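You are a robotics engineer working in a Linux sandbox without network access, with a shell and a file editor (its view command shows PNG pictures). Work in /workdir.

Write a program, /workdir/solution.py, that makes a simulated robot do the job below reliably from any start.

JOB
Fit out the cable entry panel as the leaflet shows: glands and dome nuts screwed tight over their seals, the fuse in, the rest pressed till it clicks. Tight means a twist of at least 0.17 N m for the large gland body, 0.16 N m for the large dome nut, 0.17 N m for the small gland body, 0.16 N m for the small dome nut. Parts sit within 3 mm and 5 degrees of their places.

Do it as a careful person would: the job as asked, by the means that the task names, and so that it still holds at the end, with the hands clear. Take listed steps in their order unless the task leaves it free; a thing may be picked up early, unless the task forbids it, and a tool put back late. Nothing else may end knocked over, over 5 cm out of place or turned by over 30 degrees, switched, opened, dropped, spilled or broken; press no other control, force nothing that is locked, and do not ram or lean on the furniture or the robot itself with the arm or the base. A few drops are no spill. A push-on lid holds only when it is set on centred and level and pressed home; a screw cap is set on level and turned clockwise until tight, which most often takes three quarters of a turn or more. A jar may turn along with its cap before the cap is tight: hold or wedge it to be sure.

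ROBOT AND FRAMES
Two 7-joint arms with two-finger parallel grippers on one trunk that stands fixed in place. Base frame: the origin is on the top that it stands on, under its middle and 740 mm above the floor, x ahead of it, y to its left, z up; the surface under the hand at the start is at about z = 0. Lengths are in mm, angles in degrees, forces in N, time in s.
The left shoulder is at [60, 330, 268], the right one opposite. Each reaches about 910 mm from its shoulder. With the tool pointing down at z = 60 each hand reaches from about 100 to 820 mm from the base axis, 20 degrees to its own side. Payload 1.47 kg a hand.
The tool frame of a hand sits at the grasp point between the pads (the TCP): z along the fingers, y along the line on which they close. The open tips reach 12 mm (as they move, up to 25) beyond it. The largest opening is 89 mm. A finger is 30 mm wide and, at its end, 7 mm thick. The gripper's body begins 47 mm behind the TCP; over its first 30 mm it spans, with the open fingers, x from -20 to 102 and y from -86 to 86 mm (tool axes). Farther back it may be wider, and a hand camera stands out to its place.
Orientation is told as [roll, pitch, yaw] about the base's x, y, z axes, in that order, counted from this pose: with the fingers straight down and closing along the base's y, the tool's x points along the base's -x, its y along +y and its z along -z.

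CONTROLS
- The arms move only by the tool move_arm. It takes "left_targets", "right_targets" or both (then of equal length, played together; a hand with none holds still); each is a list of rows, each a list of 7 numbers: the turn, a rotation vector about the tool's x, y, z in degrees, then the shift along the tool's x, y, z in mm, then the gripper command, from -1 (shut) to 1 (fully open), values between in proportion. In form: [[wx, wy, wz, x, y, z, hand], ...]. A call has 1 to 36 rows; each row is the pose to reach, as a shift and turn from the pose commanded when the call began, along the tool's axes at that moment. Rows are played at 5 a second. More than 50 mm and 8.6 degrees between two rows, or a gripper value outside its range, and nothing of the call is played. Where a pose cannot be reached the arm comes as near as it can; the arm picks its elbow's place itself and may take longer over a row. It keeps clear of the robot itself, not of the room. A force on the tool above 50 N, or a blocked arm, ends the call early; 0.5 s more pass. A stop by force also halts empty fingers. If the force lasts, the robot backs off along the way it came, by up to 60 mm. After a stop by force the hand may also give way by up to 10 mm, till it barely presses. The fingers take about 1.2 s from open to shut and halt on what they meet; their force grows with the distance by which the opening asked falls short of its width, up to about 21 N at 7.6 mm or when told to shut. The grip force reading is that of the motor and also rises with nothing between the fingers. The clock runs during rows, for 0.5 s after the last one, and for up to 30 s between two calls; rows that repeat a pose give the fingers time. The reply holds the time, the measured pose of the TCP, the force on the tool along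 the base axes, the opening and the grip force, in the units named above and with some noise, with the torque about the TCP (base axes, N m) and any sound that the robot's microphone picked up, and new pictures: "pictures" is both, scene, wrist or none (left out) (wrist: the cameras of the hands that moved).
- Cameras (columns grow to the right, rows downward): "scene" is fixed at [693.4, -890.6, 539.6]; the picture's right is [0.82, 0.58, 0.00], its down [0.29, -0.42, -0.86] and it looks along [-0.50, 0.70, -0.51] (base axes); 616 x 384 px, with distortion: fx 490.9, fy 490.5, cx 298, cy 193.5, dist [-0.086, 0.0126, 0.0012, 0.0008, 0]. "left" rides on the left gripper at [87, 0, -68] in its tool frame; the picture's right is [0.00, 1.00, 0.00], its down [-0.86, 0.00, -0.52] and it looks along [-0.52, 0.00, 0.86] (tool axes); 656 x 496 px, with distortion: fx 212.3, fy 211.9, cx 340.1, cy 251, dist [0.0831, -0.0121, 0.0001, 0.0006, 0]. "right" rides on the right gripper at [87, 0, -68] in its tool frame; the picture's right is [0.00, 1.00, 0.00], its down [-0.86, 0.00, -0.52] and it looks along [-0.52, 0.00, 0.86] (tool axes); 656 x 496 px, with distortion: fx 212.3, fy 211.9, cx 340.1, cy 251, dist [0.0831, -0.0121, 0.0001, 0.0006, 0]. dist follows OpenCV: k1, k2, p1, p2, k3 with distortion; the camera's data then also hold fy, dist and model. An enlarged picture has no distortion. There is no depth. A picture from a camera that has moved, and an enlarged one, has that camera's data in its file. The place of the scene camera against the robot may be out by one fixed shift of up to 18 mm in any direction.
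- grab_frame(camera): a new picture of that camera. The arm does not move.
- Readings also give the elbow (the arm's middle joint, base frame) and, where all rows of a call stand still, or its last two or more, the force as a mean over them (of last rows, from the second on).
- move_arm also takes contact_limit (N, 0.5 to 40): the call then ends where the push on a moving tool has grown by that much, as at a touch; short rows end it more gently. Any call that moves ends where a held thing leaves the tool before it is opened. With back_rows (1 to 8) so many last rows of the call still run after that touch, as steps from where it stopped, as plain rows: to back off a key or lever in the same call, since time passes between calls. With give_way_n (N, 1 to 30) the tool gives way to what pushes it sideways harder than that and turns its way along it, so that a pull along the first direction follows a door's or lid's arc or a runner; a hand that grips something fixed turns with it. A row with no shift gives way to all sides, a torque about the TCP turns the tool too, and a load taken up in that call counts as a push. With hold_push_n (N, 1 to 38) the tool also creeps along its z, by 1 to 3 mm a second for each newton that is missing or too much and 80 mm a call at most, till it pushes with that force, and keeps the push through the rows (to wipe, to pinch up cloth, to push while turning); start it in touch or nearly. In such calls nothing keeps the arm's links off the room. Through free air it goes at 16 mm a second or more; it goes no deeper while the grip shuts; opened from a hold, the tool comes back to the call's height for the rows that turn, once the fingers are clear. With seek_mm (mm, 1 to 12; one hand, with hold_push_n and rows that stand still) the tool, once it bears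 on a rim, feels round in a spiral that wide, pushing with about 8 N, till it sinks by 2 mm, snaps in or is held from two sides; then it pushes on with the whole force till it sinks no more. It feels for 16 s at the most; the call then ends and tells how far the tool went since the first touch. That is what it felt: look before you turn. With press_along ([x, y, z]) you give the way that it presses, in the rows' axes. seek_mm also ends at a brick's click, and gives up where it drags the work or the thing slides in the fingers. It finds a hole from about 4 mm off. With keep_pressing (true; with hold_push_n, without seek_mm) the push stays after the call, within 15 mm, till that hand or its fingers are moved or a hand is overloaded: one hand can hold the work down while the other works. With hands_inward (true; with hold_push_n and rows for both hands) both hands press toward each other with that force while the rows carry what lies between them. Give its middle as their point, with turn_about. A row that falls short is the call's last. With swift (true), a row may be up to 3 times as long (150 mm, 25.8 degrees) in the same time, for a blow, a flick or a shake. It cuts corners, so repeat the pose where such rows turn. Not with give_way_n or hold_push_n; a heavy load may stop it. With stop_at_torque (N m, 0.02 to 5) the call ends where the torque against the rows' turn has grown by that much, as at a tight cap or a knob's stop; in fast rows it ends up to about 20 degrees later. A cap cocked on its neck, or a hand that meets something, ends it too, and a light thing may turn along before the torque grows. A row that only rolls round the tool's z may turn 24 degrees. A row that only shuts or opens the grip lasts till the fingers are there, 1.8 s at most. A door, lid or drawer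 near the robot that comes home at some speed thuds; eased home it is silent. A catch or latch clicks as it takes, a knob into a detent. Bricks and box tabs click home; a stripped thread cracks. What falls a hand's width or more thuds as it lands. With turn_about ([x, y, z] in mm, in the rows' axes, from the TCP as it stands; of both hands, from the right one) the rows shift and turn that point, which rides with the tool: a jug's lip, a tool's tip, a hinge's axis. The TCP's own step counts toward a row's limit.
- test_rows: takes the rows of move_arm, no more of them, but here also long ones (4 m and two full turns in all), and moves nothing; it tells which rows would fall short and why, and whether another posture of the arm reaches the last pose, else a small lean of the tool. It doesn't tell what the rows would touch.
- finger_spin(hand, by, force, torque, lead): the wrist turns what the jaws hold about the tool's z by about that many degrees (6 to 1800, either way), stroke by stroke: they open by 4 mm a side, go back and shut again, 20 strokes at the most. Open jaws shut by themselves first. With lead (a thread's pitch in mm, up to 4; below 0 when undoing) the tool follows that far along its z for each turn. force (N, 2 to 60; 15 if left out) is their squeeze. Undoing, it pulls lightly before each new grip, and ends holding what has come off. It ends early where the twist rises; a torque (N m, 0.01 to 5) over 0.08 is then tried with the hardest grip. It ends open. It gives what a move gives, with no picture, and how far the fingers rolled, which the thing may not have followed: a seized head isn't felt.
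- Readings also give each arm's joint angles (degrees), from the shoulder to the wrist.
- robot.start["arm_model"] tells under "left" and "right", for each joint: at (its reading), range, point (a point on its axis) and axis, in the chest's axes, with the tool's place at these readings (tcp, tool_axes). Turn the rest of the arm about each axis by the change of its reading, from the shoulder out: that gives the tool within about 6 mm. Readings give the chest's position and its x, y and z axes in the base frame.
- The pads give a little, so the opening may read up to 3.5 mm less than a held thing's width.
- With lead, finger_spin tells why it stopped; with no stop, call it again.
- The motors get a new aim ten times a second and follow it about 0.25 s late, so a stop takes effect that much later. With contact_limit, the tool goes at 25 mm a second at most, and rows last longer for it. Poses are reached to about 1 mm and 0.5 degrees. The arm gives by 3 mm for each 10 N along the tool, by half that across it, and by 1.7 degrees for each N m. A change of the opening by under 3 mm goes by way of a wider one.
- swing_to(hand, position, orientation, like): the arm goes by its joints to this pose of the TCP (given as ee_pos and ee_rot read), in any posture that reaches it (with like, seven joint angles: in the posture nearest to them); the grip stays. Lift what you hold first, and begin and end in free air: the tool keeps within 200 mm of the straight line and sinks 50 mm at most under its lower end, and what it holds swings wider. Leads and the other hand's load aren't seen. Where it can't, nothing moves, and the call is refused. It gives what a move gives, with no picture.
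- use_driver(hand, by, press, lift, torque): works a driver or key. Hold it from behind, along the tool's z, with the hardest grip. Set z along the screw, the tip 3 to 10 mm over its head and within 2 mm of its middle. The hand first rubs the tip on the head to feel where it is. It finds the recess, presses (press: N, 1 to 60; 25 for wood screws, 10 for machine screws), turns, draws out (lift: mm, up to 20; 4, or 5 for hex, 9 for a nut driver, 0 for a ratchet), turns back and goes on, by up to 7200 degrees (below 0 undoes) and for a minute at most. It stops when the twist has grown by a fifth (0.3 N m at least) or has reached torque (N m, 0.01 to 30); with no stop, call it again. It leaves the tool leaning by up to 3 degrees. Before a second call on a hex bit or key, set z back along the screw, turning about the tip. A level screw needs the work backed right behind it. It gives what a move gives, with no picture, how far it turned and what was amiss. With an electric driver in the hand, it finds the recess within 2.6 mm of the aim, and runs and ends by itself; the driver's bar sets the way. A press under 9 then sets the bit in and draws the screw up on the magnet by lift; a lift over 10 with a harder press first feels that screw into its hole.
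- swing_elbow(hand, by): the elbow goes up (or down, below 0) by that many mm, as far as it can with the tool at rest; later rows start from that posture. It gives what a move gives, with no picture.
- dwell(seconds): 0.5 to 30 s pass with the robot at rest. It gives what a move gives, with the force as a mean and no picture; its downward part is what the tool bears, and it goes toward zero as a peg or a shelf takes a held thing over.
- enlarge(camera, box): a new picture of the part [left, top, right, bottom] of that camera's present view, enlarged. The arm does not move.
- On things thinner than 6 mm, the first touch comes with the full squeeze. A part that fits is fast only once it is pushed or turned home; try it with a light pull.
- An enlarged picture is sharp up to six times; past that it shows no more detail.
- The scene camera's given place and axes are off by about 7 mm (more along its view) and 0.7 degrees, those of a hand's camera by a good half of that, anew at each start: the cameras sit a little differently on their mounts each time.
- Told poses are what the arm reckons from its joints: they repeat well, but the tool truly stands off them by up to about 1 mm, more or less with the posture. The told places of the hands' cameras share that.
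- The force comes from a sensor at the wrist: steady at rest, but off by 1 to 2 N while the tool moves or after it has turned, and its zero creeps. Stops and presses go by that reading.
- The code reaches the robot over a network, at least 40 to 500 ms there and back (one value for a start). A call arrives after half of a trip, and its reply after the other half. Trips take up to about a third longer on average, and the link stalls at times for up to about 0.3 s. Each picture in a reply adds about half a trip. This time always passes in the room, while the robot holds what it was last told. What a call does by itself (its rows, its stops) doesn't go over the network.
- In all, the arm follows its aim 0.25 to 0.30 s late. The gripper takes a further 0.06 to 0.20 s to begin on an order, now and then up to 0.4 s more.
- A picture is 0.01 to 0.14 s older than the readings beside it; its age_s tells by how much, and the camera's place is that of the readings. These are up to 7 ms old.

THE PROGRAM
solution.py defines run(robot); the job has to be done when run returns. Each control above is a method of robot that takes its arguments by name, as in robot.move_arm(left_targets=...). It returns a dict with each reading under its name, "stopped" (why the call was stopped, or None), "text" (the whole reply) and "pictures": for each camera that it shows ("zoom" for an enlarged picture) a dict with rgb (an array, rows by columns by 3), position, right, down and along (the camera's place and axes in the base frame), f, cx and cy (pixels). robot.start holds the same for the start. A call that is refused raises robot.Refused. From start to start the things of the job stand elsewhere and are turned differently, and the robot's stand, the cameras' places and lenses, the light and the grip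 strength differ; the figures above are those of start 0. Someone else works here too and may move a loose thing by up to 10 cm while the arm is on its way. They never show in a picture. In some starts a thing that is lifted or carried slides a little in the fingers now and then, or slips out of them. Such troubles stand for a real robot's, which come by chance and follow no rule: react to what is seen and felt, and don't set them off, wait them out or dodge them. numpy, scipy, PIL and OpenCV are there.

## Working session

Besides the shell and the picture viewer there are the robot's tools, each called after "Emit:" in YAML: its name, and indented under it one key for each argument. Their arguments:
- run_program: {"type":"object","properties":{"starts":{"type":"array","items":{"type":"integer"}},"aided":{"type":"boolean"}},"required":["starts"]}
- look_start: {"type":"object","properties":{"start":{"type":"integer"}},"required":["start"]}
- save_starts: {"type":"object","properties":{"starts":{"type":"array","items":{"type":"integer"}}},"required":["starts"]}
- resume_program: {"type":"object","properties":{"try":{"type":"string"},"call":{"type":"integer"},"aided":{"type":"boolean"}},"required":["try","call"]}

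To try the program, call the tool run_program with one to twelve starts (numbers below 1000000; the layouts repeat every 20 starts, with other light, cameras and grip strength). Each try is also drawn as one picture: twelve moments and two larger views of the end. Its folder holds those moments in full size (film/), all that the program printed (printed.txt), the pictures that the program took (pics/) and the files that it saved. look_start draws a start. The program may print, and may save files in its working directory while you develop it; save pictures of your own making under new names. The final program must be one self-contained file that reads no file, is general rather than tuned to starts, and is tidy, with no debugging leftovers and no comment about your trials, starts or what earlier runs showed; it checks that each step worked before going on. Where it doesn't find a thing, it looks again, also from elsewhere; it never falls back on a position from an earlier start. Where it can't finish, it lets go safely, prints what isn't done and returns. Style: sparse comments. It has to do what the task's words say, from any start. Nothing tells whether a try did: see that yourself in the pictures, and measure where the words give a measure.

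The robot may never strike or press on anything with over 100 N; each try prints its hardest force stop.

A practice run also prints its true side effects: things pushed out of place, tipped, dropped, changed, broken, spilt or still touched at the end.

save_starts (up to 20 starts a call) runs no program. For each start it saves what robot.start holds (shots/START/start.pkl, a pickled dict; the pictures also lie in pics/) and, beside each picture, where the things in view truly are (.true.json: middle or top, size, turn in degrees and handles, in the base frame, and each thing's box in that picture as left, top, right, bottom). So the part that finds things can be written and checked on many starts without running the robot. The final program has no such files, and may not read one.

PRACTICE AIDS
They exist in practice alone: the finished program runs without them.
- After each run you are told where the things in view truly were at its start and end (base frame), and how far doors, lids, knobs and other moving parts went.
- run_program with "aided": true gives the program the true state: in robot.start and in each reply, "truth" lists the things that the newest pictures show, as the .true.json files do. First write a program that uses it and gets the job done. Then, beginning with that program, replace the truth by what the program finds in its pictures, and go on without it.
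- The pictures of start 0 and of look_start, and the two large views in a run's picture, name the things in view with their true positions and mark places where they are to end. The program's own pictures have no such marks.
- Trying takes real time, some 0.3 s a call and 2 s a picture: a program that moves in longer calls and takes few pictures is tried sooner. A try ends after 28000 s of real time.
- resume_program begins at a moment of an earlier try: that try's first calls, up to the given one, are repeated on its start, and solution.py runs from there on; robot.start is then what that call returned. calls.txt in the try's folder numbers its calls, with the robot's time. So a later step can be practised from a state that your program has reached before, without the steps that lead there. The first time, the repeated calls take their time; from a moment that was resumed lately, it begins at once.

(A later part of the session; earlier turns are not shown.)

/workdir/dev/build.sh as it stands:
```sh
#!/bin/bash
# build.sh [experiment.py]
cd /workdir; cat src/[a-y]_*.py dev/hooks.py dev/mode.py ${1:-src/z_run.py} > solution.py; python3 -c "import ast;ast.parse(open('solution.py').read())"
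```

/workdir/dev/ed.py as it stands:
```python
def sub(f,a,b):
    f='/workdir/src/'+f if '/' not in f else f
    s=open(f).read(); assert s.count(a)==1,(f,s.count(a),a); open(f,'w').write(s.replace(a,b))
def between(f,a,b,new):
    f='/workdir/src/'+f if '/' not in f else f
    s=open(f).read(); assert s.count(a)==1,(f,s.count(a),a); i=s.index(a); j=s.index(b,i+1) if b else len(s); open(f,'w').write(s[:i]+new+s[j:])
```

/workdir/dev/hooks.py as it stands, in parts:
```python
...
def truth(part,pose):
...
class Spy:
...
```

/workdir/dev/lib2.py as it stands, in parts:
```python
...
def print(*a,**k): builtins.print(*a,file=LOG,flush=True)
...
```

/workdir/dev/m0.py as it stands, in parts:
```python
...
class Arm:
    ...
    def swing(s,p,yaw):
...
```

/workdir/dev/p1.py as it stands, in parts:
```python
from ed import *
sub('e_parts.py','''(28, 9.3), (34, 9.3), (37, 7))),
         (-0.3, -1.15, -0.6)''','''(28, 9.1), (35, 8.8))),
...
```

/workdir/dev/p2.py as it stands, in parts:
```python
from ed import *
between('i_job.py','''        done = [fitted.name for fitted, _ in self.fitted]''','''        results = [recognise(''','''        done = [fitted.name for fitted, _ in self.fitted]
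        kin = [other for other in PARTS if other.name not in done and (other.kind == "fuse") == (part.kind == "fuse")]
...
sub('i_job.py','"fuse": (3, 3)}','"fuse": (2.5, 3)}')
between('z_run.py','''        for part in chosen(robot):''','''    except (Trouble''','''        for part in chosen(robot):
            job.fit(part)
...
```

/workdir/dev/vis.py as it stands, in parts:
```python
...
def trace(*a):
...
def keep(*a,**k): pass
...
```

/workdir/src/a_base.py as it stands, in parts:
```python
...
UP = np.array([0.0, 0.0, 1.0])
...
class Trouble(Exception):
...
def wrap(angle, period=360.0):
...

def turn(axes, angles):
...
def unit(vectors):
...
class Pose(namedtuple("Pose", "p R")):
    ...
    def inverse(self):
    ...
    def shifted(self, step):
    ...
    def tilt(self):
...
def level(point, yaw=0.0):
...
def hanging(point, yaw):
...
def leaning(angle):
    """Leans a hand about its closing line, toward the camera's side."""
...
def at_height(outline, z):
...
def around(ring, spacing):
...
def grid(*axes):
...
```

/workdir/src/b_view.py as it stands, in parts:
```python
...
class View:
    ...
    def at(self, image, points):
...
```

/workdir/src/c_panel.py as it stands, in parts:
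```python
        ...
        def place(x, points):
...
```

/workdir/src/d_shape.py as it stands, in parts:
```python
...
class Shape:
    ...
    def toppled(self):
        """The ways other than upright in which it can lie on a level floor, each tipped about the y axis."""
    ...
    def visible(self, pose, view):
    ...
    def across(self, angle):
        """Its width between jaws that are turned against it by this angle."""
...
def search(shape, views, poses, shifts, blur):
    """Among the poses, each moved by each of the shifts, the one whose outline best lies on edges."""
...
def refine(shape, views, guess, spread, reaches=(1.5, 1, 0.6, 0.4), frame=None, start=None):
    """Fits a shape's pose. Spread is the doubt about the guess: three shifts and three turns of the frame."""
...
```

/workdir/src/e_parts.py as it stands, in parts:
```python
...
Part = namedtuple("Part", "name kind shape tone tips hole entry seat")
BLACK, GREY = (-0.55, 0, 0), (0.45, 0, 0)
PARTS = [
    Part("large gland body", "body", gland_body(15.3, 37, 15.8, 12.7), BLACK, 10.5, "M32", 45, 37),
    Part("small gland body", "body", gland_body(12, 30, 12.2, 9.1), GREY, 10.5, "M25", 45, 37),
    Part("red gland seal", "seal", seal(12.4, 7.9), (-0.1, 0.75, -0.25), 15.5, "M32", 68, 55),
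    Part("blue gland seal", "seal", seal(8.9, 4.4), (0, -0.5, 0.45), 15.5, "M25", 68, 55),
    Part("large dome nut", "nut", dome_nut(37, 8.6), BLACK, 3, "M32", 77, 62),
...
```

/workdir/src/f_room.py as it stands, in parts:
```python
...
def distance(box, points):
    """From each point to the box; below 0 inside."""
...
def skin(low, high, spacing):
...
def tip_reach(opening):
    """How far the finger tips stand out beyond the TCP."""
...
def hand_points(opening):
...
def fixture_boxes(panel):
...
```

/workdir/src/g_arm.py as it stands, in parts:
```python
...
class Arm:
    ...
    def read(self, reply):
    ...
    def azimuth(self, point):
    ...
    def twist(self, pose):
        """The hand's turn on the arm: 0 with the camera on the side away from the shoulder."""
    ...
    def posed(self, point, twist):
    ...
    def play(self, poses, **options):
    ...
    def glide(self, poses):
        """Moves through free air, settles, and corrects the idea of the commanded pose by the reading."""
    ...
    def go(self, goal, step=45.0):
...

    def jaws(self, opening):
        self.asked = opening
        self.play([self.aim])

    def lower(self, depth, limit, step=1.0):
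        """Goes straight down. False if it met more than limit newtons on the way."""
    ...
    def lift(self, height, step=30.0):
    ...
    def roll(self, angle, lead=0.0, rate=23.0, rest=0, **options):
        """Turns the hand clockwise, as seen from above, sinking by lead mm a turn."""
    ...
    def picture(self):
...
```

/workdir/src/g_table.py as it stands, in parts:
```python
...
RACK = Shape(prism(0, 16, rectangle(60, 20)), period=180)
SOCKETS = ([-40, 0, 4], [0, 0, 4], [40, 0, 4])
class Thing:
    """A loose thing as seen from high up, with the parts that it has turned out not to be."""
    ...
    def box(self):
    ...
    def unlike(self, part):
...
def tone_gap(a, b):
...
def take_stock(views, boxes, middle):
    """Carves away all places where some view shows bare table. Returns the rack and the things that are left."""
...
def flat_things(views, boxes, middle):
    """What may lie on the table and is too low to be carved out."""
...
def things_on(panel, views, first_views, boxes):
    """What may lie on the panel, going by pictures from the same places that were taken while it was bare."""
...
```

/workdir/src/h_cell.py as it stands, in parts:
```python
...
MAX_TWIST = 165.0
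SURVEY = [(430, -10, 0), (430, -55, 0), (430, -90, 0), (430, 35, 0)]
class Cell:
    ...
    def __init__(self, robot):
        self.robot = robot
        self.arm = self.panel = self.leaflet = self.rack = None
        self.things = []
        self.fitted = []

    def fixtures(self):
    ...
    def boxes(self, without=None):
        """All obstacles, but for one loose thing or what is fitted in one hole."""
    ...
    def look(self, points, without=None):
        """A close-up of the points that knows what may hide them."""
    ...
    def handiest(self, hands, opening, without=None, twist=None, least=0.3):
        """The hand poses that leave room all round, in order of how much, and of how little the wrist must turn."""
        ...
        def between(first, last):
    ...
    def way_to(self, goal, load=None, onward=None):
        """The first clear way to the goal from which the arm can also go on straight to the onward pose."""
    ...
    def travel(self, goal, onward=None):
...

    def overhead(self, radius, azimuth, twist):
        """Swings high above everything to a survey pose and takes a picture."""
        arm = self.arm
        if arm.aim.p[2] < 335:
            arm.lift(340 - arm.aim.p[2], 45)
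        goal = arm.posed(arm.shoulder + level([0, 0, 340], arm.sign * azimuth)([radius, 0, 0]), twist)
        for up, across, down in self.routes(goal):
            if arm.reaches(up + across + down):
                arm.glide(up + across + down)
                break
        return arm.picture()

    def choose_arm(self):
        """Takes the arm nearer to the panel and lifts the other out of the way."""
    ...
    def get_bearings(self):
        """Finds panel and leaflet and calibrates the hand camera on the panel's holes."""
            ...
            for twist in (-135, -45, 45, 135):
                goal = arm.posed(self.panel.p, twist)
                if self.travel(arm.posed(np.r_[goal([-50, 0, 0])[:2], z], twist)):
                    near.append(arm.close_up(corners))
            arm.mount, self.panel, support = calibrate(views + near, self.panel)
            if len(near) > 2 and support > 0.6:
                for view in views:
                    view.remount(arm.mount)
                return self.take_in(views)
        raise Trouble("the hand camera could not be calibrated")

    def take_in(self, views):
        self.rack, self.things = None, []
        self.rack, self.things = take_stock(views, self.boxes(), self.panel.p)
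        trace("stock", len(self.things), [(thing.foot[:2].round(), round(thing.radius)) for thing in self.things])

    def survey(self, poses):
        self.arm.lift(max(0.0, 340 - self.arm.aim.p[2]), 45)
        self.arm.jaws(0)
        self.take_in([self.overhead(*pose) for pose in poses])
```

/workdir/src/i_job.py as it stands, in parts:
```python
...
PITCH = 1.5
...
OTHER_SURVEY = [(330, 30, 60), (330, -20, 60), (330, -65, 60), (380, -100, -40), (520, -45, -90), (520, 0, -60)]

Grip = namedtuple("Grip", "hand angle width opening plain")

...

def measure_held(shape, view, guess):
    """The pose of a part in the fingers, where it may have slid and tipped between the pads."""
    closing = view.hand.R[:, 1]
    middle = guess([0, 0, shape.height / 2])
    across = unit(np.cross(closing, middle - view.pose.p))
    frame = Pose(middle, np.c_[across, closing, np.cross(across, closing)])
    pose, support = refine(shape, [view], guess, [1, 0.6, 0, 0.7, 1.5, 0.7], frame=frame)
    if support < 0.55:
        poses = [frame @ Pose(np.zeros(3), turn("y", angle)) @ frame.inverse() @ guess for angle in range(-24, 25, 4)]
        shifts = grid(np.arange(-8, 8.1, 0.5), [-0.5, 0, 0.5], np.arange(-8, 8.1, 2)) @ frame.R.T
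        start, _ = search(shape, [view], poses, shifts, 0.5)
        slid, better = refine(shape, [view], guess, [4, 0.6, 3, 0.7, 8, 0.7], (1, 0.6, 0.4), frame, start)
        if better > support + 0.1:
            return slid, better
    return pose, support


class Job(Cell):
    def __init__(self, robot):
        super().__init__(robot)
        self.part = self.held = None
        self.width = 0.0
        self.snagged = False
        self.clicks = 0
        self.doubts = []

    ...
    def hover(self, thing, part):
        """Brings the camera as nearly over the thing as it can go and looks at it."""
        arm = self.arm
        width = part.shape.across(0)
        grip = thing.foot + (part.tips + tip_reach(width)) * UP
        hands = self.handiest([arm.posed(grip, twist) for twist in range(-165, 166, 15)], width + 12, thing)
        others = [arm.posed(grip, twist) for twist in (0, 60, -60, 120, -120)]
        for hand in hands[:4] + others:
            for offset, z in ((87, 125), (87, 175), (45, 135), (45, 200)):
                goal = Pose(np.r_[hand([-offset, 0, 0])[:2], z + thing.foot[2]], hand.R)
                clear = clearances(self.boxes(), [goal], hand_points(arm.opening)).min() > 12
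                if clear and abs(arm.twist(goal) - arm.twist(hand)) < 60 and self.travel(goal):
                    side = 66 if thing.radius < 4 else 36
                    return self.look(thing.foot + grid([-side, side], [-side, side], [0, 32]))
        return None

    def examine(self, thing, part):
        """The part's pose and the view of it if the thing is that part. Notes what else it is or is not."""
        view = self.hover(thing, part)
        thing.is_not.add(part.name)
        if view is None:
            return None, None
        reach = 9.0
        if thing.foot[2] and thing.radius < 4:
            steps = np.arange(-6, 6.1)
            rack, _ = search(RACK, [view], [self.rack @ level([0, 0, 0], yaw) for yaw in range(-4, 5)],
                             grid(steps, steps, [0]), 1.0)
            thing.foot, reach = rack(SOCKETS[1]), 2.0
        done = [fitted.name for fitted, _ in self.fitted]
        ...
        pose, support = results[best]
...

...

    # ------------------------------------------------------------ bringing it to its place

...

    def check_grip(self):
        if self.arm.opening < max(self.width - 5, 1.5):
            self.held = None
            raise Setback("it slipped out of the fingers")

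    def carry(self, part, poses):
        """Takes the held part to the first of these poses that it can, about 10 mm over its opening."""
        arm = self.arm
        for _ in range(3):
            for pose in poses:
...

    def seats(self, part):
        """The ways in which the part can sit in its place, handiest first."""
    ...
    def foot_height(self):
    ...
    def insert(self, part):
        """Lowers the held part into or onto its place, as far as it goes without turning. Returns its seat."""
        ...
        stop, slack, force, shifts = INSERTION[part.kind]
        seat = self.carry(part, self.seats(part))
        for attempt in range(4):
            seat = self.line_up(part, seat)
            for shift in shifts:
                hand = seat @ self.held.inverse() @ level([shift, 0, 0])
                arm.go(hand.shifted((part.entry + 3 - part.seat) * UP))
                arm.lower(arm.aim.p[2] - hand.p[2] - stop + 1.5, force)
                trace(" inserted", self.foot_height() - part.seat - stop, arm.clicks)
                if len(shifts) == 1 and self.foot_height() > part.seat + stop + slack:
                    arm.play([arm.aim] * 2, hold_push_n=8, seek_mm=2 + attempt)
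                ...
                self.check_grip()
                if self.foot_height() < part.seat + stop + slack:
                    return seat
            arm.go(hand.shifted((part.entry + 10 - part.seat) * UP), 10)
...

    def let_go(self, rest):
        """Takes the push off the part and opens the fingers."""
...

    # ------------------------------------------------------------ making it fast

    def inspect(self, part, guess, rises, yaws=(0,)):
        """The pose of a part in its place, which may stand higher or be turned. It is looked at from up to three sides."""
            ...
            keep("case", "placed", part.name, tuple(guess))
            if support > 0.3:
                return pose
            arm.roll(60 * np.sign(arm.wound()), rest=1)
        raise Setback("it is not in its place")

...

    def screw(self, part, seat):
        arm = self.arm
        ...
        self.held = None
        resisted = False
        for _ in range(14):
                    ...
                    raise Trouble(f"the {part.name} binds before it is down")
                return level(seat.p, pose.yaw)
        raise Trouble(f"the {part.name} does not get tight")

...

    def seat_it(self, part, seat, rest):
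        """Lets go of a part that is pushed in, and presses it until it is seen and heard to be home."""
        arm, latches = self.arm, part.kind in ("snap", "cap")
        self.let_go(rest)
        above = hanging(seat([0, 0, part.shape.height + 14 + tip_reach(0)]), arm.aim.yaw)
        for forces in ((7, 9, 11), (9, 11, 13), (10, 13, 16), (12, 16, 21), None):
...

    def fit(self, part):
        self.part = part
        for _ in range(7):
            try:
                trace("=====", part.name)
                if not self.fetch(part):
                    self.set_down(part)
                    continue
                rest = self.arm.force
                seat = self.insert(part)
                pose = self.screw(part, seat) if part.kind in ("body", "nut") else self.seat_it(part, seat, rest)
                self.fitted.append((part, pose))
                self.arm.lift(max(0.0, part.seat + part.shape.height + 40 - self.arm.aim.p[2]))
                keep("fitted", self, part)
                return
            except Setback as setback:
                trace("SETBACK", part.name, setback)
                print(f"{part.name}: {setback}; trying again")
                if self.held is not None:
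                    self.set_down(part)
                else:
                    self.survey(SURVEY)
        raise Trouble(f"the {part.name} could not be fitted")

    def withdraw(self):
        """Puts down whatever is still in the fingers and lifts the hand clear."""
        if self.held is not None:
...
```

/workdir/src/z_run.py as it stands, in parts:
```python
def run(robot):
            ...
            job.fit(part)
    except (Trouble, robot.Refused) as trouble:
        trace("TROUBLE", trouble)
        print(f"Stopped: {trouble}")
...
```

```bash
cd /workdir/dev; python3 - <<'E'
from ed import *
# ---- arm
sub('g_arm.py','''    def jaws(self, opening):''','''    def swing(self, point):
        """Goes by its joints to hang over the point, with the whole arm in one upright plane."""
        pose, like = self.posed(point, 0), [-self.sign * float(self.azimuth(point)), 0, 0, 110, 0, 70, 0]
        try:
            self.read(self.robot.swing_to(hand=self.side, position=point.tolist(),
                                          orientation=[0, 0, float(wrap(pose.yaw))], like=like))
        except self.robot.Refused as refusal:
            print(f"The arm could not be straightened: {refusal}")
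        trace("   swing", self.joints, self)
        self.aim, self.fixes = self.pose, 1

    def jaws(self, opening):''')
# ---- cell
sub('h_cell.py','''        self.things = []
        self.fitted = []
''','''        self.things, self.suspects, self.fitted, self.first_views = [], [], [], []
''')
sub('h_cell.py','''        arm = self.arm
        if arm.aim.p[2] < 335:
            arm.lift(340 - arm.aim.p[2], 45)
        goal = arm.posed(''','''        arm = self.arm
        self.straighten()
        goal = arm.posed(''')
sub('h_cell.py','''    def overhead(self, radius''','''    def straighten(self):
        """Lifts the hand high. If leaning it has left the arm in a twisted posture, that is undone."""
        arm = self.arm
        if arm.aim.p[2] < 335:
            arm.lift(340 - arm.aim.p[2], 45)
        if arm.aim.tilt < 150 or abs(wrap(arm.sign * arm.joints[6] - arm.twist(arm.aim))) > 50:
            arm.swing(arm.shoulder + 430 * unit((arm.aim.p - arm.shoulder) * [1, 1, 0]) + 340 * UP)

    def overhead(self, radius''')
between('h_cell.py','''                return self.take_in(views)''','''        raise Trouble("the hand camera could''','''                self.first_views = views
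                self.rack, self.things = take_stock(views, self.fixtures(), self.panel.p)
                return
''')
s=open('/workdir/src/h_cell.py').read(); i=s.index('    def take_in(self')
open('/workdir/src/h_cell.py','w').write(s[:i]+'''    def survey(self, poses):
        """Takes stock anew, and notes the places where something may have fallen."""
        self.straighten()
        self.arm.jaws(0)
        views = [self.overhead(*pose) for pose in poses]
        known, self.things, self.rack = self.things, [], None
        on_panel = things_on(self.panel, views, self.first_views, self.boxes()[len(self.fixtures()):])
        self.rack, self.things = take_stock(views, self.boxes(), self.panel.p)
        for thing in self.things:
            thing.stray = all(old.stray or np.linalg.norm(old.foot - thing.foot) > 8 for old in known) and not thing.racked
        self.suspects = on_panel + flat_things(views, self.boxes(), self.panel.p)
        trace("stock", len(self.things), [(thing.foot.round(), round(thing.doubt, 1)) for thing in self.things + self.suspects if thing.stray])
''')
# ---- job
between('i_job.py','''Grip = namedtuple''','''def measure_held''','''STANDING = level([0, 0, 0])

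# Square: the hand's yaw when it is square on the part. Lean: that for putting the part down, if it is only to be moved.
Grip = namedtuple("Grip", "hand square width opening lean")
Sighting = namedtuple("Sighting", "part rest pose support weight view")


class Setback(Exception):
    """A step went wrong in a way that starting over with the part may mend."""


def tone_of(shape, pose, view):
    top = shape.solids[-1].high
    return np.nanmedian(view.at(view.tones, pose(around(top * [0.85, 0.85, 1], 1.5)[0])), axis=0)


def is_lying(pose):
    return 20 < pose.tilt < 160


def recognise(part, view, foot, reach, rest=STANDING, first_yaw=0):
    """How the part would have to stand or lie near this place, and how well that agrees with the view."""
    shape, steps = part.shape, np.linspace(-reach, reach, 2 * int(reach / 0.9) + 1)
    yaws = first_yaw + np.arange(0, 90 if is_lying(rest) else shape.period or 1, 6)
    pose, _ = search(shape, [view], [level(foot, yaw) @ rest for yaw in yaws], grid(steps, steps, [0]), 0.7)
    spread = [2, 2, 0.5 if rest is STANDING else 1, 0, 0, 4 if len(yaws) > 1 else 0]
    pose, support = refine(shape, [view], pose, spread, frame=pose @ rest.inverse())
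    if rest is STANDING:
        support -= 0.4 * max(0.0, np.nan_to_num(tone_gap(tone_of(shape, pose, view), part.tone), nan=9.0) - 1)
    return Sighting(part, rest, pose, support, (support - 0.2) * np.sqrt(len(shape.visible(pose, view)[0])), view)


def recognise_toppled(part, view, foot):
    rests = [rest for rest in part.shape.toppled() if is_lying(rest) or part.kind not in REVERSIBLE]
    return [recognise(part, view, foot, 14, rest, yaw) for rest in rests for yaw in range(0, 360 if is_lying(rest) else 1, 90)]


def pad_cover(shape, held):
    """How long a stretch of the part's widest portion lies between the pads."""
    sideways = held(shape.corners)[:, 1]
    widest = shape.corners[sideways > sideways.max() - 0.1]
    x, y, z = held(skin(widest.min(0), widest.max(0), 1)).T
    inside = (np.abs(x) < 14.3) & (z < tip_reach(2 * y.max()) - 0.7)
    return np.hypot(np.ptp(x[inside]), np.ptp(z[inside])) if inside.any() else 0.0


def tipping_holds(shape, rest, goal):
    """Holds on a toppled part, best first, each with the lean of the hand that brings the part to the goal tilt."""
    width = np.ptp(rest(shape.corners)[:, 1])
    fingers = np.vstack([hand_points(width), hand_points(width + 10)])
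    # A part that is let go of a little short of upright falls the rest of the way by itself.
    slack = 5 if goal else 0.45 * np.degrees(np.arctan(shape.solids[0].low[:, 1].max() / shape.middle[2]))
    holds = []
    for lean in (25, 18, 10, 3):
        exact = lean - rest.tilt + goal
        final = float(np.clip(-66, exact, exact + slack))
        tipped, options = hanging([0, 0, 0], 0) @ leaning(final), []
        for x, z in grid(range(-12, 31, 3), range(1, 18, 2)):
            hand = hanging([x, 0, 0], 180) @ leaning(lean) @ level(-tip_reach(width) * UP)
            hand = hand.shifted((z - hand(fingers)[:, 2].min()) * UP)
            held = hand.inverse() @ rest
            drop = max(0.0, (tipped @ held)(shape.corners)[:, 2].min() - tipped(fingers)[:, 2].min() + 1.5)
            cover = pad_cover(shape, held)
            if final > -84 and drop < (8 if goal else 4) and cover > 4:
                cost = drop + 40 / cover + 2 * (final - exact) / slack + abs(final) / 5 + (z < 2) + abs(x) / 30
                options.append((cost, hand, width, final))
        holds += sorted(options, key=lambda option: option[0])[:9:4]
    return [hold[1:] for hold in sorted(holds, key=lambda option: option[0])]


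''')
sub('e_parts.py','''BLACK, GREY =''','''REVERSIBLE = ("seal", "fuse")
BLACK, GREY =''')
sub('i_job.py','''        self.part = self.held = None''','''        self.part = self.held = self.lean = None''')
sub('i_job.py','''side = 66 if thing.radius < 4 else 36''','''side = 66 if thing.racked and thing.radius < 4 else 42 if thing.stray else 36''')
between('i_job.py','''    def examine(self''','''    # ------------------------------------------------------------ bringing it''','''    def examine(self, thing, part, view):
        """A sighting if the thing is that part. Notes what else it is or is not."""
        reach = 14.0 if thing.stray else 9.0
        if thing.racked and thing.radius < 4:
            steps = np.arange(-6, 6.1)
            rack, _ = search(RACK, [view], [self.rack @ level([0, 0, 0], yaw) for yaw in range(-4, 5)],
                             grid(steps, steps, [0]), 1.0)
            thing.foot, reach = rack(SOCKETS[1]), 2.0
        done = [fitted.name for fitted, _ in self.fitted]
        kin = [other for other in PARTS if other.name not in done and (other.kind == "fuse") == (part.kind == "fuse")]
        best = max((recognise(other, view, thing.foot, reach) for other in kin), key=lambda seen: seen.support)
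        if not thing.racked and (thing.stray or best.support < 0.55):
            best = max([best] + recognise_toppled(part, view, thing.foot), key=lambda seen: seen.weight)
        trace(" examine", thing.foot, best.part.name, round(best.rest.tilt), best.support, truth(best.part, best.pose))
        keep("case", "high", part.name, thing.foot)
        if best.support < (0.45 if is_lying(best.rest) else 0.38):
            return None
        shape = best.part.shape
        thing.foot = np.r_[best.pose(shape.middle)[:2], thing.foot[2]]
        thing.radius = np.linalg.norm((best.pose(shape.corners) - thing.foot)[:, :2], axis=1).max() - 2
        thing.is_not, thing.doubt = {other.name for other in PARTS if other is not best.part}, -5.0
        self.things = [thing] + [other for other in self.things
                                 if np.linalg.norm(other.foot - thing.foot) > thing.radius + 6]
        return best if best.part is part else None

    def find(self, part):
        """Goes through the likely things; surveys the table anew when they turn out to be elsewhere."""
        for survey in (None, SURVEY, OTHER_SURVEY):
            if survey:
                self.survey(survey)
            suspects = [thing for thing in self.suspects if np.linalg.norm(thing.foot - self.hole(part).p) > 6]
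            self.suspects = []
            for thing in sorted(self.things + suspects, key=lambda thing: thing.unlike(part))[:8]:
                if part.name not in thing.is_not and thing.unlike(part) < 3.5:
                    thing.is_not.add(part.name)
                    view = self.hover(thing, part)
                    seen = view and self.examine(thing, part, view)
                    if seen:
                        return thing, seen
        return None, None

    def grips(self, part, pose, thing):
        """Ways to grip a standing part, best first. The awkward ones only serve to move it to a better spot."""
        shape = part.shape
        squares = {0: [range(0, 360, 15)], 60: [range(0, 360, 60)], 360: [(0, 180), (90, 270)]}[shape.period]
        plain = [level([0, 0, -part.tips])]
        raised = max(part.tips, min(10, shape.height - 4))
        awkward = [level([offset, 0, -raised]) @ leaning(lean) for lean in (0, 12, 22, -15) for offset in (0, -7, 7)]
        for styles, margin, least in [(plain, 11, 1.5), (awkward, 10, 1.5), (awkward, 6, 0.3)][self.snagged:]:
            for skews in ((0,), (-10, 10), (-20, 20)) if shape.period else ((0,),):
                for angles in squares:
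                    width = shape.across(angles[0])
                    opening = shape.across(angles[0] + skews[0]) + margin
                    hands = [hanging(thing.foot, pose.yaw + angle + skew) @ style @ level(-tip_reach(width) * UP)
                             for angle in angles for skew in skews for style in styles]
                    for hand in self.handiest(hands, opening, thing, least=least)[:5]:
                        angle = min(angles, key=lambda angle: abs(wrap(hand.yaw - pose.yaw - angle)))
                        seated = hanging(self.hole(part).p, self.panel.yaw + angle)
                        if styles is awkward:
                            yield Grip(hand, pose.yaw + angle, width, opening, lean_for(hand.inverse() @ pose))
                        elif shape.period < 360 or abs(self.arm.twist(seated)) < MAX_TWIST - 5:
                            yield Grip(hand, pose.yaw + angle, width, opening, None)

    def tipping_grips(self, part, seen, thing):
        """Ways to grip a toppled part so as to stand it up, to lay it on its side, or else just to move it."""
        shape, rest = part.shape, seen.rest
        heading = (seen.pose @ rest.inverse()).yaw
        alike = (180 if part.kind in REVERSIBLE else 360) if is_lying(rest) else min(shape.period or 15, 180)
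        tiers = [(0, 90 if rest.tilt > 120 else 0), (0, rest.tilt), (180, rest.tilt)]
        for margin, (about, goal) in [(margin, tier) for margin in (10, 5)[self.snagged:] for tier in tiers]:
            for hold, width, lean in tipping_holds(shape, level([0, 0, 0], about) @ rest, goal):
                hands = [level(thing.foot, heading + about + yaw) @ hold for yaw in range(0, 360, alike)]
                for hand in self.handiest(hands, width + margin, thing)[:2]:
                    yield Grip(hand, hand.yaw, width, width + margin, lean)

    def fetch(self, part, thing, seen):
        """Takes the part in the fingers."""
        arm, shape = self.arm, part.shape
        for grip in self.grips(part, seen.pose, thing) if seen.rest is STANDING else self.tipping_grips(part, seen, thing):
            rise = seen.pose(shape.corners)[:, 2].max() + 12 - grip.hand(hand_points(grip.width))[:, 2].min()
            if abs(arm.asked - grip.opening) > 1:
                arm.jaws(grip.opening)
            if self.travel(grip.hand.shifted(rise * UP), onward=grip.hand):
                break
        else:
            raise Trouble(f"the {part.name} is out of reach")
        trace(" grip", grip, arm.twist(grip.hand), arm.joints)
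        low = self.look(shape.box(seen.pose, 5))
        turning = 1 if shape.period or is_lying(seen.rest) else 0
        pose, _ = refine(shape, [seen.view, low], seen.pose, [1.5, 1.5, 0.7, 0, 0, 2 * turning], frame=level(thing.foot))
        pose, support = refine(shape, [low], pose, [0.6, 0.6, 0.3, 0, 0, turning], frame=level(thing.foot))
        trace(" low", support, pose.p - seen.pose.p, truth(part, pose))
        keep("case", "low", part.name, tuple(pose))
        if support < 0.3:
            raise Setback("it is no longer where it was seen")
        hand = grip.hand.shifted((pose(shape.middle) - thing.foot) * [1, 1, 0])
        self.snagged = not (arm.go(hand.shifted((rise - 8) * UP)) and arm.lower(rise - 8, 6, 3))
        if self.snagged:
            arm.lift(rise)
            raise Setback("the fingers could not get down beside it")
        arm.jaws(0)
        arm.play([arm.aim])
        # A toppled hexagon is gripped on its corners and may roll onto its flats.
        if not max(1.5, min(grip.width, shape.across(0)) - 4) < arm.opening < grip.width + 1.5:
            arm.jaws(grip.opening)
            arm.lift(rise)
            raise Setback("the fingers did not close on it")
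        held = arm.pose.inverse() @ Pose(pose.p, turn("z", arm.pose.yaw - grip.square) @ seen.pose.R)
        self.held = held.shifted(-held(shape.middle) * [0, 1, 0])
        self.width, self.lean = grip.width, grip.lean
        self.things.remove(thing)

    def set_down(self, part):
        """Puts the held part on a free patch of table that is easy to reach."""
        arm, shape = self.arm, part.shape
        lean = lean_for(self.held) if self.lean is None else self.lean
        tipped = hanging([0, 0, 0], 0) @ leaning(lean)
        z = -min((tipped @ self.held)(shape.corners)[:, 2].min(), tipped(hand_points(self.width))[:, 2].min() - 1.5)
        steps = np.arange(-300, 301, 20)
        spots = at_height(self.panel.p[:2] + grid(steps, steps), 0)
        room = np.min([distance(box, spots + 5 * UP) for box in self.boxes()], axis=0)
        reach = np.linalg.norm(spots - arm.shoulder, axis=1)
        cost = np.clip(90 - room, 0, None) + np.clip(abs(reach - (400 if lean > -30 else 490)) - 100, 0, None)
        cost += np.clip(110 - spots[:, 0], 0, None) + np.linalg.norm(spots - arm.aim.p, axis=1) / 30
        for spot in spots[np.argsort(cost)[:90:3]]:
            hands = [arm.posed(spot + z * UP, twist) @ leaning(lean) for twist in (-120, -90, -60, -30, 30, 60, 90, 120)]
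            hands = [hand.shifted((spot - (hand @ self.held)(shape.middle)) * [1, 1, 0]) for hand in hands]
            for hand in self.handiest(hands, self.width + 10, least=1)[:3]:
                way = self.way_to(hand.shifted(12 * UP), self.held(shape.corners), hand.shifted(-3 * UP))
                if way is not None and arm.glide(way):
                    self.check_grip()
                    arm.lower(16, 4.5)
                    trace(" set down", hand, lean, arm.pose.p - hand.p, arm.joints)
                    arm.jaws(self.width + 10)
                    self.held = None
                    arm.lift(shape.height + 25)
                    self.things.append(Thing(spot, shape.radius, part.tone, -5.0, True))
                    if lean < -30:
                        self.straighten()
                    return
        raise Trouble(f"the {part.name} could not be put down")

''')
sub('i_job.py','''def pad_cover(''','''def lean_for(held):
    """The lean of the hand in which a part that is held like this stands upright."""
    return np.degrees(np.arctan2(-held.R[0, 2], -held.R[2, 2]))


def pad_cover(''')
between('i_job.py','''    def check_grip(self''','''    def carry(''','''    def check_grip(self):
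        arm = self.arm
        if 1.5 <= arm.opening < self.width - 3:
            arm.play([arm.aim] * 5)
        if arm.opening < 1.5:
            self.held = None
            raise Setback("it slipped out of the fingers")

''')
sub('i_job.py','''        for attempt in range(4):
            seat = self.line_up''','''        for attempt in range(3):
            seat = self.line_up''')
sub('i_job.py','''                if len(shifts) == 1 and self.foot_height() > part.seat + stop + slack:''','''                if len(shifts) == 1 and not is_in():''')
sub('i_job.py','''                if self.foot_height() < part.seat + stop + slack:
                    return seat''','''                if is_in():
                    return seat''')
sub('i_job.py','''        seat = self.carry(part, self.seats(part))
''','''        seat = self.carry(part, self.seats(part))

        def is_in():
            return self.foot_height() < part.seat + stop + slack or arm.clicks > self.clicks

''')
between('i_job.py','''    def let_go(self''','''    # ------------------------------------------------------------ making it fast''','''    def place(self, part):
        """Puts the held part in, starts its thread if it has one, and lets go. Returns where it should be now."""
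        arm, rest = self.arm, self.arm.force
        pose = self.insert(part)
        if part.shape.period == 60:
            start = arm.aim @ self.held
            turns = [level(-PITCH * angle / 360 * UP, -angle) for angle in range(8, 121, 8)]
            arm.play([start @ step @ self.held.inverse() for step in turns], stop_at_torque=0.5)
            pose = level(np.r_[pose.p[:2], np.clip(self.foot_height(), part.seat + 4.5, part.seat + 6.5)])
        elif arm.force[2] - rest[2] > 6:
            arm.play([arm.aim.shifted(max(1.2, 0.3 * (arm.force[2] - rest[2])) * UP)] * 2)
        arm.jaws(self.width + 11)
        self.held = None
        return pose

    def look_in_place(self, part):
        """The pose of a part that is nowhere else to be found, if it has fallen into its place."""
        arm, shape, hole = self.arm, part.shape, self.hole(part)
        seat = level(np.r_[hole.p[:2], part.seat], hole.yaw)
        self.width = shape.across(0)
        arm.jaws(self.width + 11)
        above = seat([0, 0, shape.height + 22 + tip_reach(0)])
        hands = self.handiest([arm.posed(above, twist) for twist in range(-150, 151, 30)], self.width + 11)
        if any(self.travel(hand) for hand in hands):
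            try:
                pose = self.inspect(part, seat, np.arange(-1.2, 10, 0.4), range(0, shape.period % 360 or 1, 4), 0.45)
                return pose if shape.period == 60 else seat
            except Setback:
                pass
        raise Trouble(f"the {part.name} was not found")

''')
sub('i_job.py','def inspect(self, part, guess, rises, yaws=(0,)):','def inspect(self, part, guess, rises, yaws=(0,), least=0.3):')
sub('i_job.py','''            if support > 0.3:
                return pose
            arm.roll(60''','''            if support > least:
                return pose
            arm.roll(60''')
between('i_job.py','''    def screw(self''','''        resisted = False''','''    def screw(self, part, pose):
        arm = self.arm
''')
sub('i_job.py','''                return level(seat.p, pose.yaw)''','''                return level(np.r_[pose.p[:2], part.seat], pose.yaw)''')
sub('i_job.py','''    def seat_it(self, part, seat, rest):
        """Lets go of a part that is pushed in, and presses it until it is seen and heard to be home."""
        arm, latches = self.arm, part.kind in ("snap", "cap")
        self.let_go(rest)
''','''    def seat_it(self, part, seat):
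        """Presses a part until it is seen and heard to be home."""
        arm, latches = self.arm, part.kind in ("snap", "cap")
''')
between('i_job.py','''    def fit(self, part)''','''    def withdraw(''','''    def fit(self, part):
        self.part = part
        for _ in range(12):
            try:
                trace("=====", part.name)
                if self.held is not None:
                    self.set_down(part)
                thing, seen = self.find(part)
                if seen:
                    self.fetch(part, thing, seen)
                    if self.lean is not None:
                        continue
                pose = self.place(part) if seen else self.look_in_place(part)
                pose = self.screw(part, pose) if part.shape.period == 60 else self.seat_it(part, pose)
                self.fitted.append((part, pose))
                self.arm.lift(max(0.0, part.seat + part.shape.height + 40 - self.arm.aim.p[2]))
                keep("fitted", self, part)
                return
            except Setback as setback:
                trace("SETBACK", part.name, setback)
                print(f"{part.name}: {setback}; trying again")
                if self.held is None:
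                    self.survey(SURVEY)
        raise Trouble(f"the {part.name} could not be fitted")

''')
sub('z_run.py','''    except (Trouble, robot.Refused) as trouble:
        print(f"While''','''    except (Trouble, Setback, robot.Refused) as trouble:
        print(f"While''')
E
cat > t26.py <<'E'
from vis import *
for p in PARTS:
    for r in p.shape.toppled():
        if p.kind in REVERSIBLE and not is_lying(r): continue
        t0=time.time(); H=tipping_holds(p.shape,r,90 if r.tilt>120 else 0); H2=tipping_holds(p.shape,level([0,0,0],180)@r,r.tilt)
        def d(h):
            hand,w,fin=h; held=hand.inverse()@r; t=hanging([0,0,0],0)@leaning(fin)
            return f"L{180-hand.tilt:.0f}>{fin:.0f} tilt{(t@held).tilt:.0f} cov{pad_cover(p.shape,held):.0f} z{hand(hand_points(w))[:,2].min():.0f} drop{(t@held)(p.shape.corners)[:,2].min()-t(hand_points(w))[:,2].min()+1.5:.0f}"
        print(p.name[:11].ljust(11),round(r.tilt),len(H),len(H2),'|',' | '.join(d(h) for h in H[:1]+H[3:4]+H[-1:]),f'{time.time()-t0:.1f}s')
E
python3 t26.py
```

```text
large gland 103 12 12 | L25>-66 tilt12 cov10 z3 drop-3 | L18>-66 tilt19 cov10 z3 drop-3 | L3>-79 tilt21 cov10 z15 drop-3 0.2s
large gland 180 12 12 | L25>-65 tilt90 cov10 z3 drop-3 | L18>-67 tilt95 cov10 z3 drop-3 | L3>-82 tilt95 cov8 z11 drop-1 0.2s
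large gland 68 12 12 | L25>-43 tilt0 cov10 z7 drop-1 | L18>-50 tilt0 cov10 z3 drop-0 | L3>-65 tilt0 cov10 z11 drop0 0.2s
large gland 90 12 12 | L25>-65 tilt0 cov10 z3 drop-3 | L18>-66 tilt6 cov10 z3 drop-3 | L3>-66 tilt21 cov10 z7 drop-3 0.2s
small gland 103 12 12 | L25>-66 tilt12 cov10 z3 drop-2 | L18>-67 tilt18 cov10 z3 drop-5 | L3>-82 tilt18 cov9 z13 drop3 0.2s
small gland 180 12 12 | L25>-65 tilt90 cov10 z3 drop0 | L18>-67 tilt95 cov10 z3 drop-2 | L3>-82 tilt95 cov10 z7 drop2 0.2s
small gland 69 12 12 | L25>-44 tilt0 cov10 z3 drop-0 | L18>-51 tilt0 cov9 z7 drop0 | L3>-66 tilt0 cov8 z3 drop-3 0.2s
small gland 90 12 12 | L25>-65 tilt0 cov10 z3 drop-3 | L25>-65 tilt0 cov10 z1 drop0 | L25>-65 tilt0 cov10 z3 drop3 0.2s
red gland s 90 11 12 | L18>-66 tilt6 cov19 z3 drop0 | L3>-66 tilt21 cov20 z7 drop-1 | L25>-65 tilt0 cov9 z1 drop-5 0.2s
blue gland  90 10 12 | L10>-66 tilt14 cov20 z3 drop0 | L10>-66 tilt14 cov20 z1 drop1 | L18>-66 tilt6 cov5 z5 drop3 0.2s
large dome  180 12 12 | L25>-65 tilt90 cov11 z3 drop-0 | L18>-67 tilt95 cov13 z3 drop-0 | L3>-82 tilt95 cov9 z9 drop-2 0.2s
large dome  90 12 12 | L10>-66 tilt14 cov13 z9 drop-0 | L3>-66 tilt21 cov13 z9 drop-0 | L25>-65 tilt0 cov6 z5 drop-4 0.2s
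small dome  134 12 12 | L25>-19 tilt90 cov13 z3 drop-4 | L18>-26 tilt90 cov13 z3 drop-1 | L3>-41 tilt90 cov13 z9 drop0 0.2s
small dome  180 12 12 | L25>-65 tilt90 cov10 z3 drop0 | L25>-65 tilt90 cov6 z7 drop0 | L3>-82 tilt95 cov7 z11 drop-2 0.2s
small dome  90 11 12 | L10>-66 tilt14 cov13 z9 drop-0 | L10>-66 tilt14 cov10 z9 drop-3 | L25>-65 tilt0 cov6 z1 drop-4 0.2s
green indic 180 10 12 | L25>-65 tilt90 cov5 z1 drop1 | L10>-75 tilt95 cov6 z3 drop-4 | L3>-82 tilt95 cov8 z5 drop6 0.2s
green indic 81 12 12 | L25>-56 tilt0 cov8 z3 drop-5 | L18>-63 tilt0 cov8 z3 drop-4 | L3>-68 tilt10 cov8 z3 drop-6 0.2s
green indic 90 12 12 | L25>-65 tilt0 cov8 z3 drop-4 | L18>-66 tilt6 cov8 z3 drop-8 | L3>-77 tilt10 cov8 z3 drop-8 0.2s
mains inlet 76 12 12 | L25>-51 tilt0 cov37 z3 drop-1 | L18>-58 tilt0 cov37 z3 drop-2 | L3>-66 tilt7 cov32 z7 drop-4 0.2s
mains inlet 90 12 12 | L25>-65 tilt0 cov34 z3 drop-1 | L18>-66 tilt6 cov33 z3 drop-1 | L3>-73 tilt14 cov26 z9 drop-4 0.2s
mains inlet 180 12 12 | L25>-65 tilt90 cov15 z1 drop-2 | L10>-75 tilt95 cov23 z3 drop-1 | L3>-82 tilt95 cov9 z3 drop-6 0.2s
mains inlet 75 12 12 | L25>-50 tilt0 cov30 z3 drop-2 | L18>-57 tilt0 cov30 z3 drop-0 | L3>-66 tilt6 cov25 z7 drop-5 0.2s
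mains inlet 90 12 12 | L25>-65 tilt0 cov26 z3 drop-1 | L18>-66 tilt6 cov26 z3 drop-1 | L3>-73 tilt14 cov22 z5 drop-8 0.2s
mains inlet 76 12 12 | L25>-51 tilt0 cov37 z3 drop-1 | L18>-58 tilt0 cov37 z3 drop-2 | L3>-66 tilt7 cov32 z7 drop-4 0.2s
mains inlet 90 12 12 | L25>-65 tilt0 cov34 z3 drop-1 | L18>-66 tilt6 cov33 z3 drop-1 | L3>-73 tilt14 cov26 z9 drop-4 0.2s
mains inlet 75 12 12 | L25>-50 tilt0 cov30 z3 drop-2 | L18>-57 tilt0 cov30 z3 drop-0 | L3>-66 tilt6 cov25 z7 drop-5 0.2s
mains inlet 90 12 12 | L25>-65 tilt0 cov26 z3 drop-1 | L18>-66 tilt6 cov26 z3 drop-1 | L3>-73 tilt14 cov22 z5 drop-8 0.2s
fuse holder 180 3 9 | L10>-75 tilt95 cov5 z1 drop-0 | L18>-67 tilt95 cov5 z1 drop8 0.2s
fuse holder 80 12 11 | L25>-55 tilt0 cov11 z3 drop-5 | L25>-55 tilt0 cov10 z3 drop1 | L3>-69 tilt8 cov11 z7 drop-9 0.2s
fuse holder 90 12 11 | L25>-65 tilt0 cov11 z3 drop-4 | L18>-66 tilt6 cov11 z3 drop-7 | L3>-79 tilt8 cov11 z7 drop-8 0.2s
white gromm 180 6 9 | L3>-82 tilt95 cov6 z1 drop-1 | L25>-65 tilt90 cov4 z1 drop6 | L10>-75 tilt95 cov6 z1 drop7 0.2s
white gromm 58 12 12 | L25>-33 tilt0 cov8 z3 drop-0 | L18>-40 tilt0 cov8 z5 drop1 | L3>-55 tilt0 cov7 z11 drop0 0.2s
white gromm 90 12 12 | L25>-65 tilt0 cov8 z3 drop-1 | L10>-66 tilt14 cov8 z3 drop-0 | L25>-65 tilt0 cov5 z1 drop-7 0.2s
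fuse        90 4 6 | L3>-82 tilt5 cov18 z1 drop-2 | L18>-67 tilt5 cov4 z1 drop-1 | L18>-67 tilt5 cov4 z1 drop-1 0.2s
fuse cap    180 10 12 | L10>-75 tilt95 cov9 z1 drop-1 | L10>-75 tilt95 cov8 z3 drop2 | L3>-82 tilt95 cov11 z1 drop6 0.2s
fuse cap    90 7 12 | L10>-66 tilt14 cov11 z3 drop-2 | L10>-66 tilt14 cov14 z1 drop2 | L10>-66 tilt14 cov8 z5 drop4 0.2s
```

```bash
cd /workdir/dev; python3 - <<'E'
from ed import *
sub('i_job.py','''        """A sighting if the thing is that part. Notes what else it is or is not."""''','''        """A sighting of what the thing is, if it is any part that is standing, or this one in any position."""''')
sub('i_job.py','''        return best if best.part is part else None
''','''        return best
''')
sub('i_job.py','''                    if seen:
                        return thing, seen
''','''                    if seen and seen.part is part:
                        return thing, seen
                    if not (seen or survey or thing.stray):
                        break
''')
E
cat > x4.py <<'E'

class Done(Exception): pass
def drop(job, part, rng):
    arm = job.arm
    for _ in range(10):
        p = arm.aim.p + (job.hole(part).p - arm.aim.p) * rng.uniform(0.1, 0.8)
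        if rng.random() < 0.7 and distance(fixture_boxes(job.panel)[1], p * [1, 1, 0] + 5 * UP) < 45: continue
        z = 100 if distance(fixture_boxes(job.panel)[1], p * [1, 1, 0] + 5 * UP) < 60 else 66
        goal = arm.posed(np.r_[p[:2], z + part.tips * 0.5], rng.uniform(-90, 90)) @ leaning(-rng.uniform(35, 60))
        way = job.way_to(goal, job.held(part.shape.corners))
        if way is not None and arm.glide(way): break
    else: trace('NO WAY', part.name); arm.lift(60)
    arm.jaws(job.width + 25); arm.lift(50); arm.jaws(0); arm.picture()
    t = DEV['truth'][part.name]; trace('DROPPED', part.name, t['centre'], t['tilt'], job.panel.inverse()(t['centre']))
    job.check_grip()
def run(robot):
    robot = Spy(robot); job = Job(robot); job.choose_arm(); job.get_bearings(); keep('setup', job); arm = job.arm
    rng = np.random.default_rng(int(abs(arm.mount[0]) * 1e5)); count = {}
    def place(part):
        count[part.name] = count.get(part.name, 0) + 1
        if count[part.name] == 1: drop(job, part, rng)
        job.set_down(part); raise Done()
    job.place = place
    for part in PARTS[::-1][(arm.side == 'left')::2]:
        try: job.fit(part)
        except Done: trace('RESULT ok', part.name)
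        except (Trouble, Setback) as e:
            trace('RESULT FAIL', part.name, e)
            if job.held is not None: arm.jaws(60); job.held = None; arm.lift(50)
    job.withdraw()
E
./build.sh dev/x4.py; cd ..
```

```text
(no output)
```

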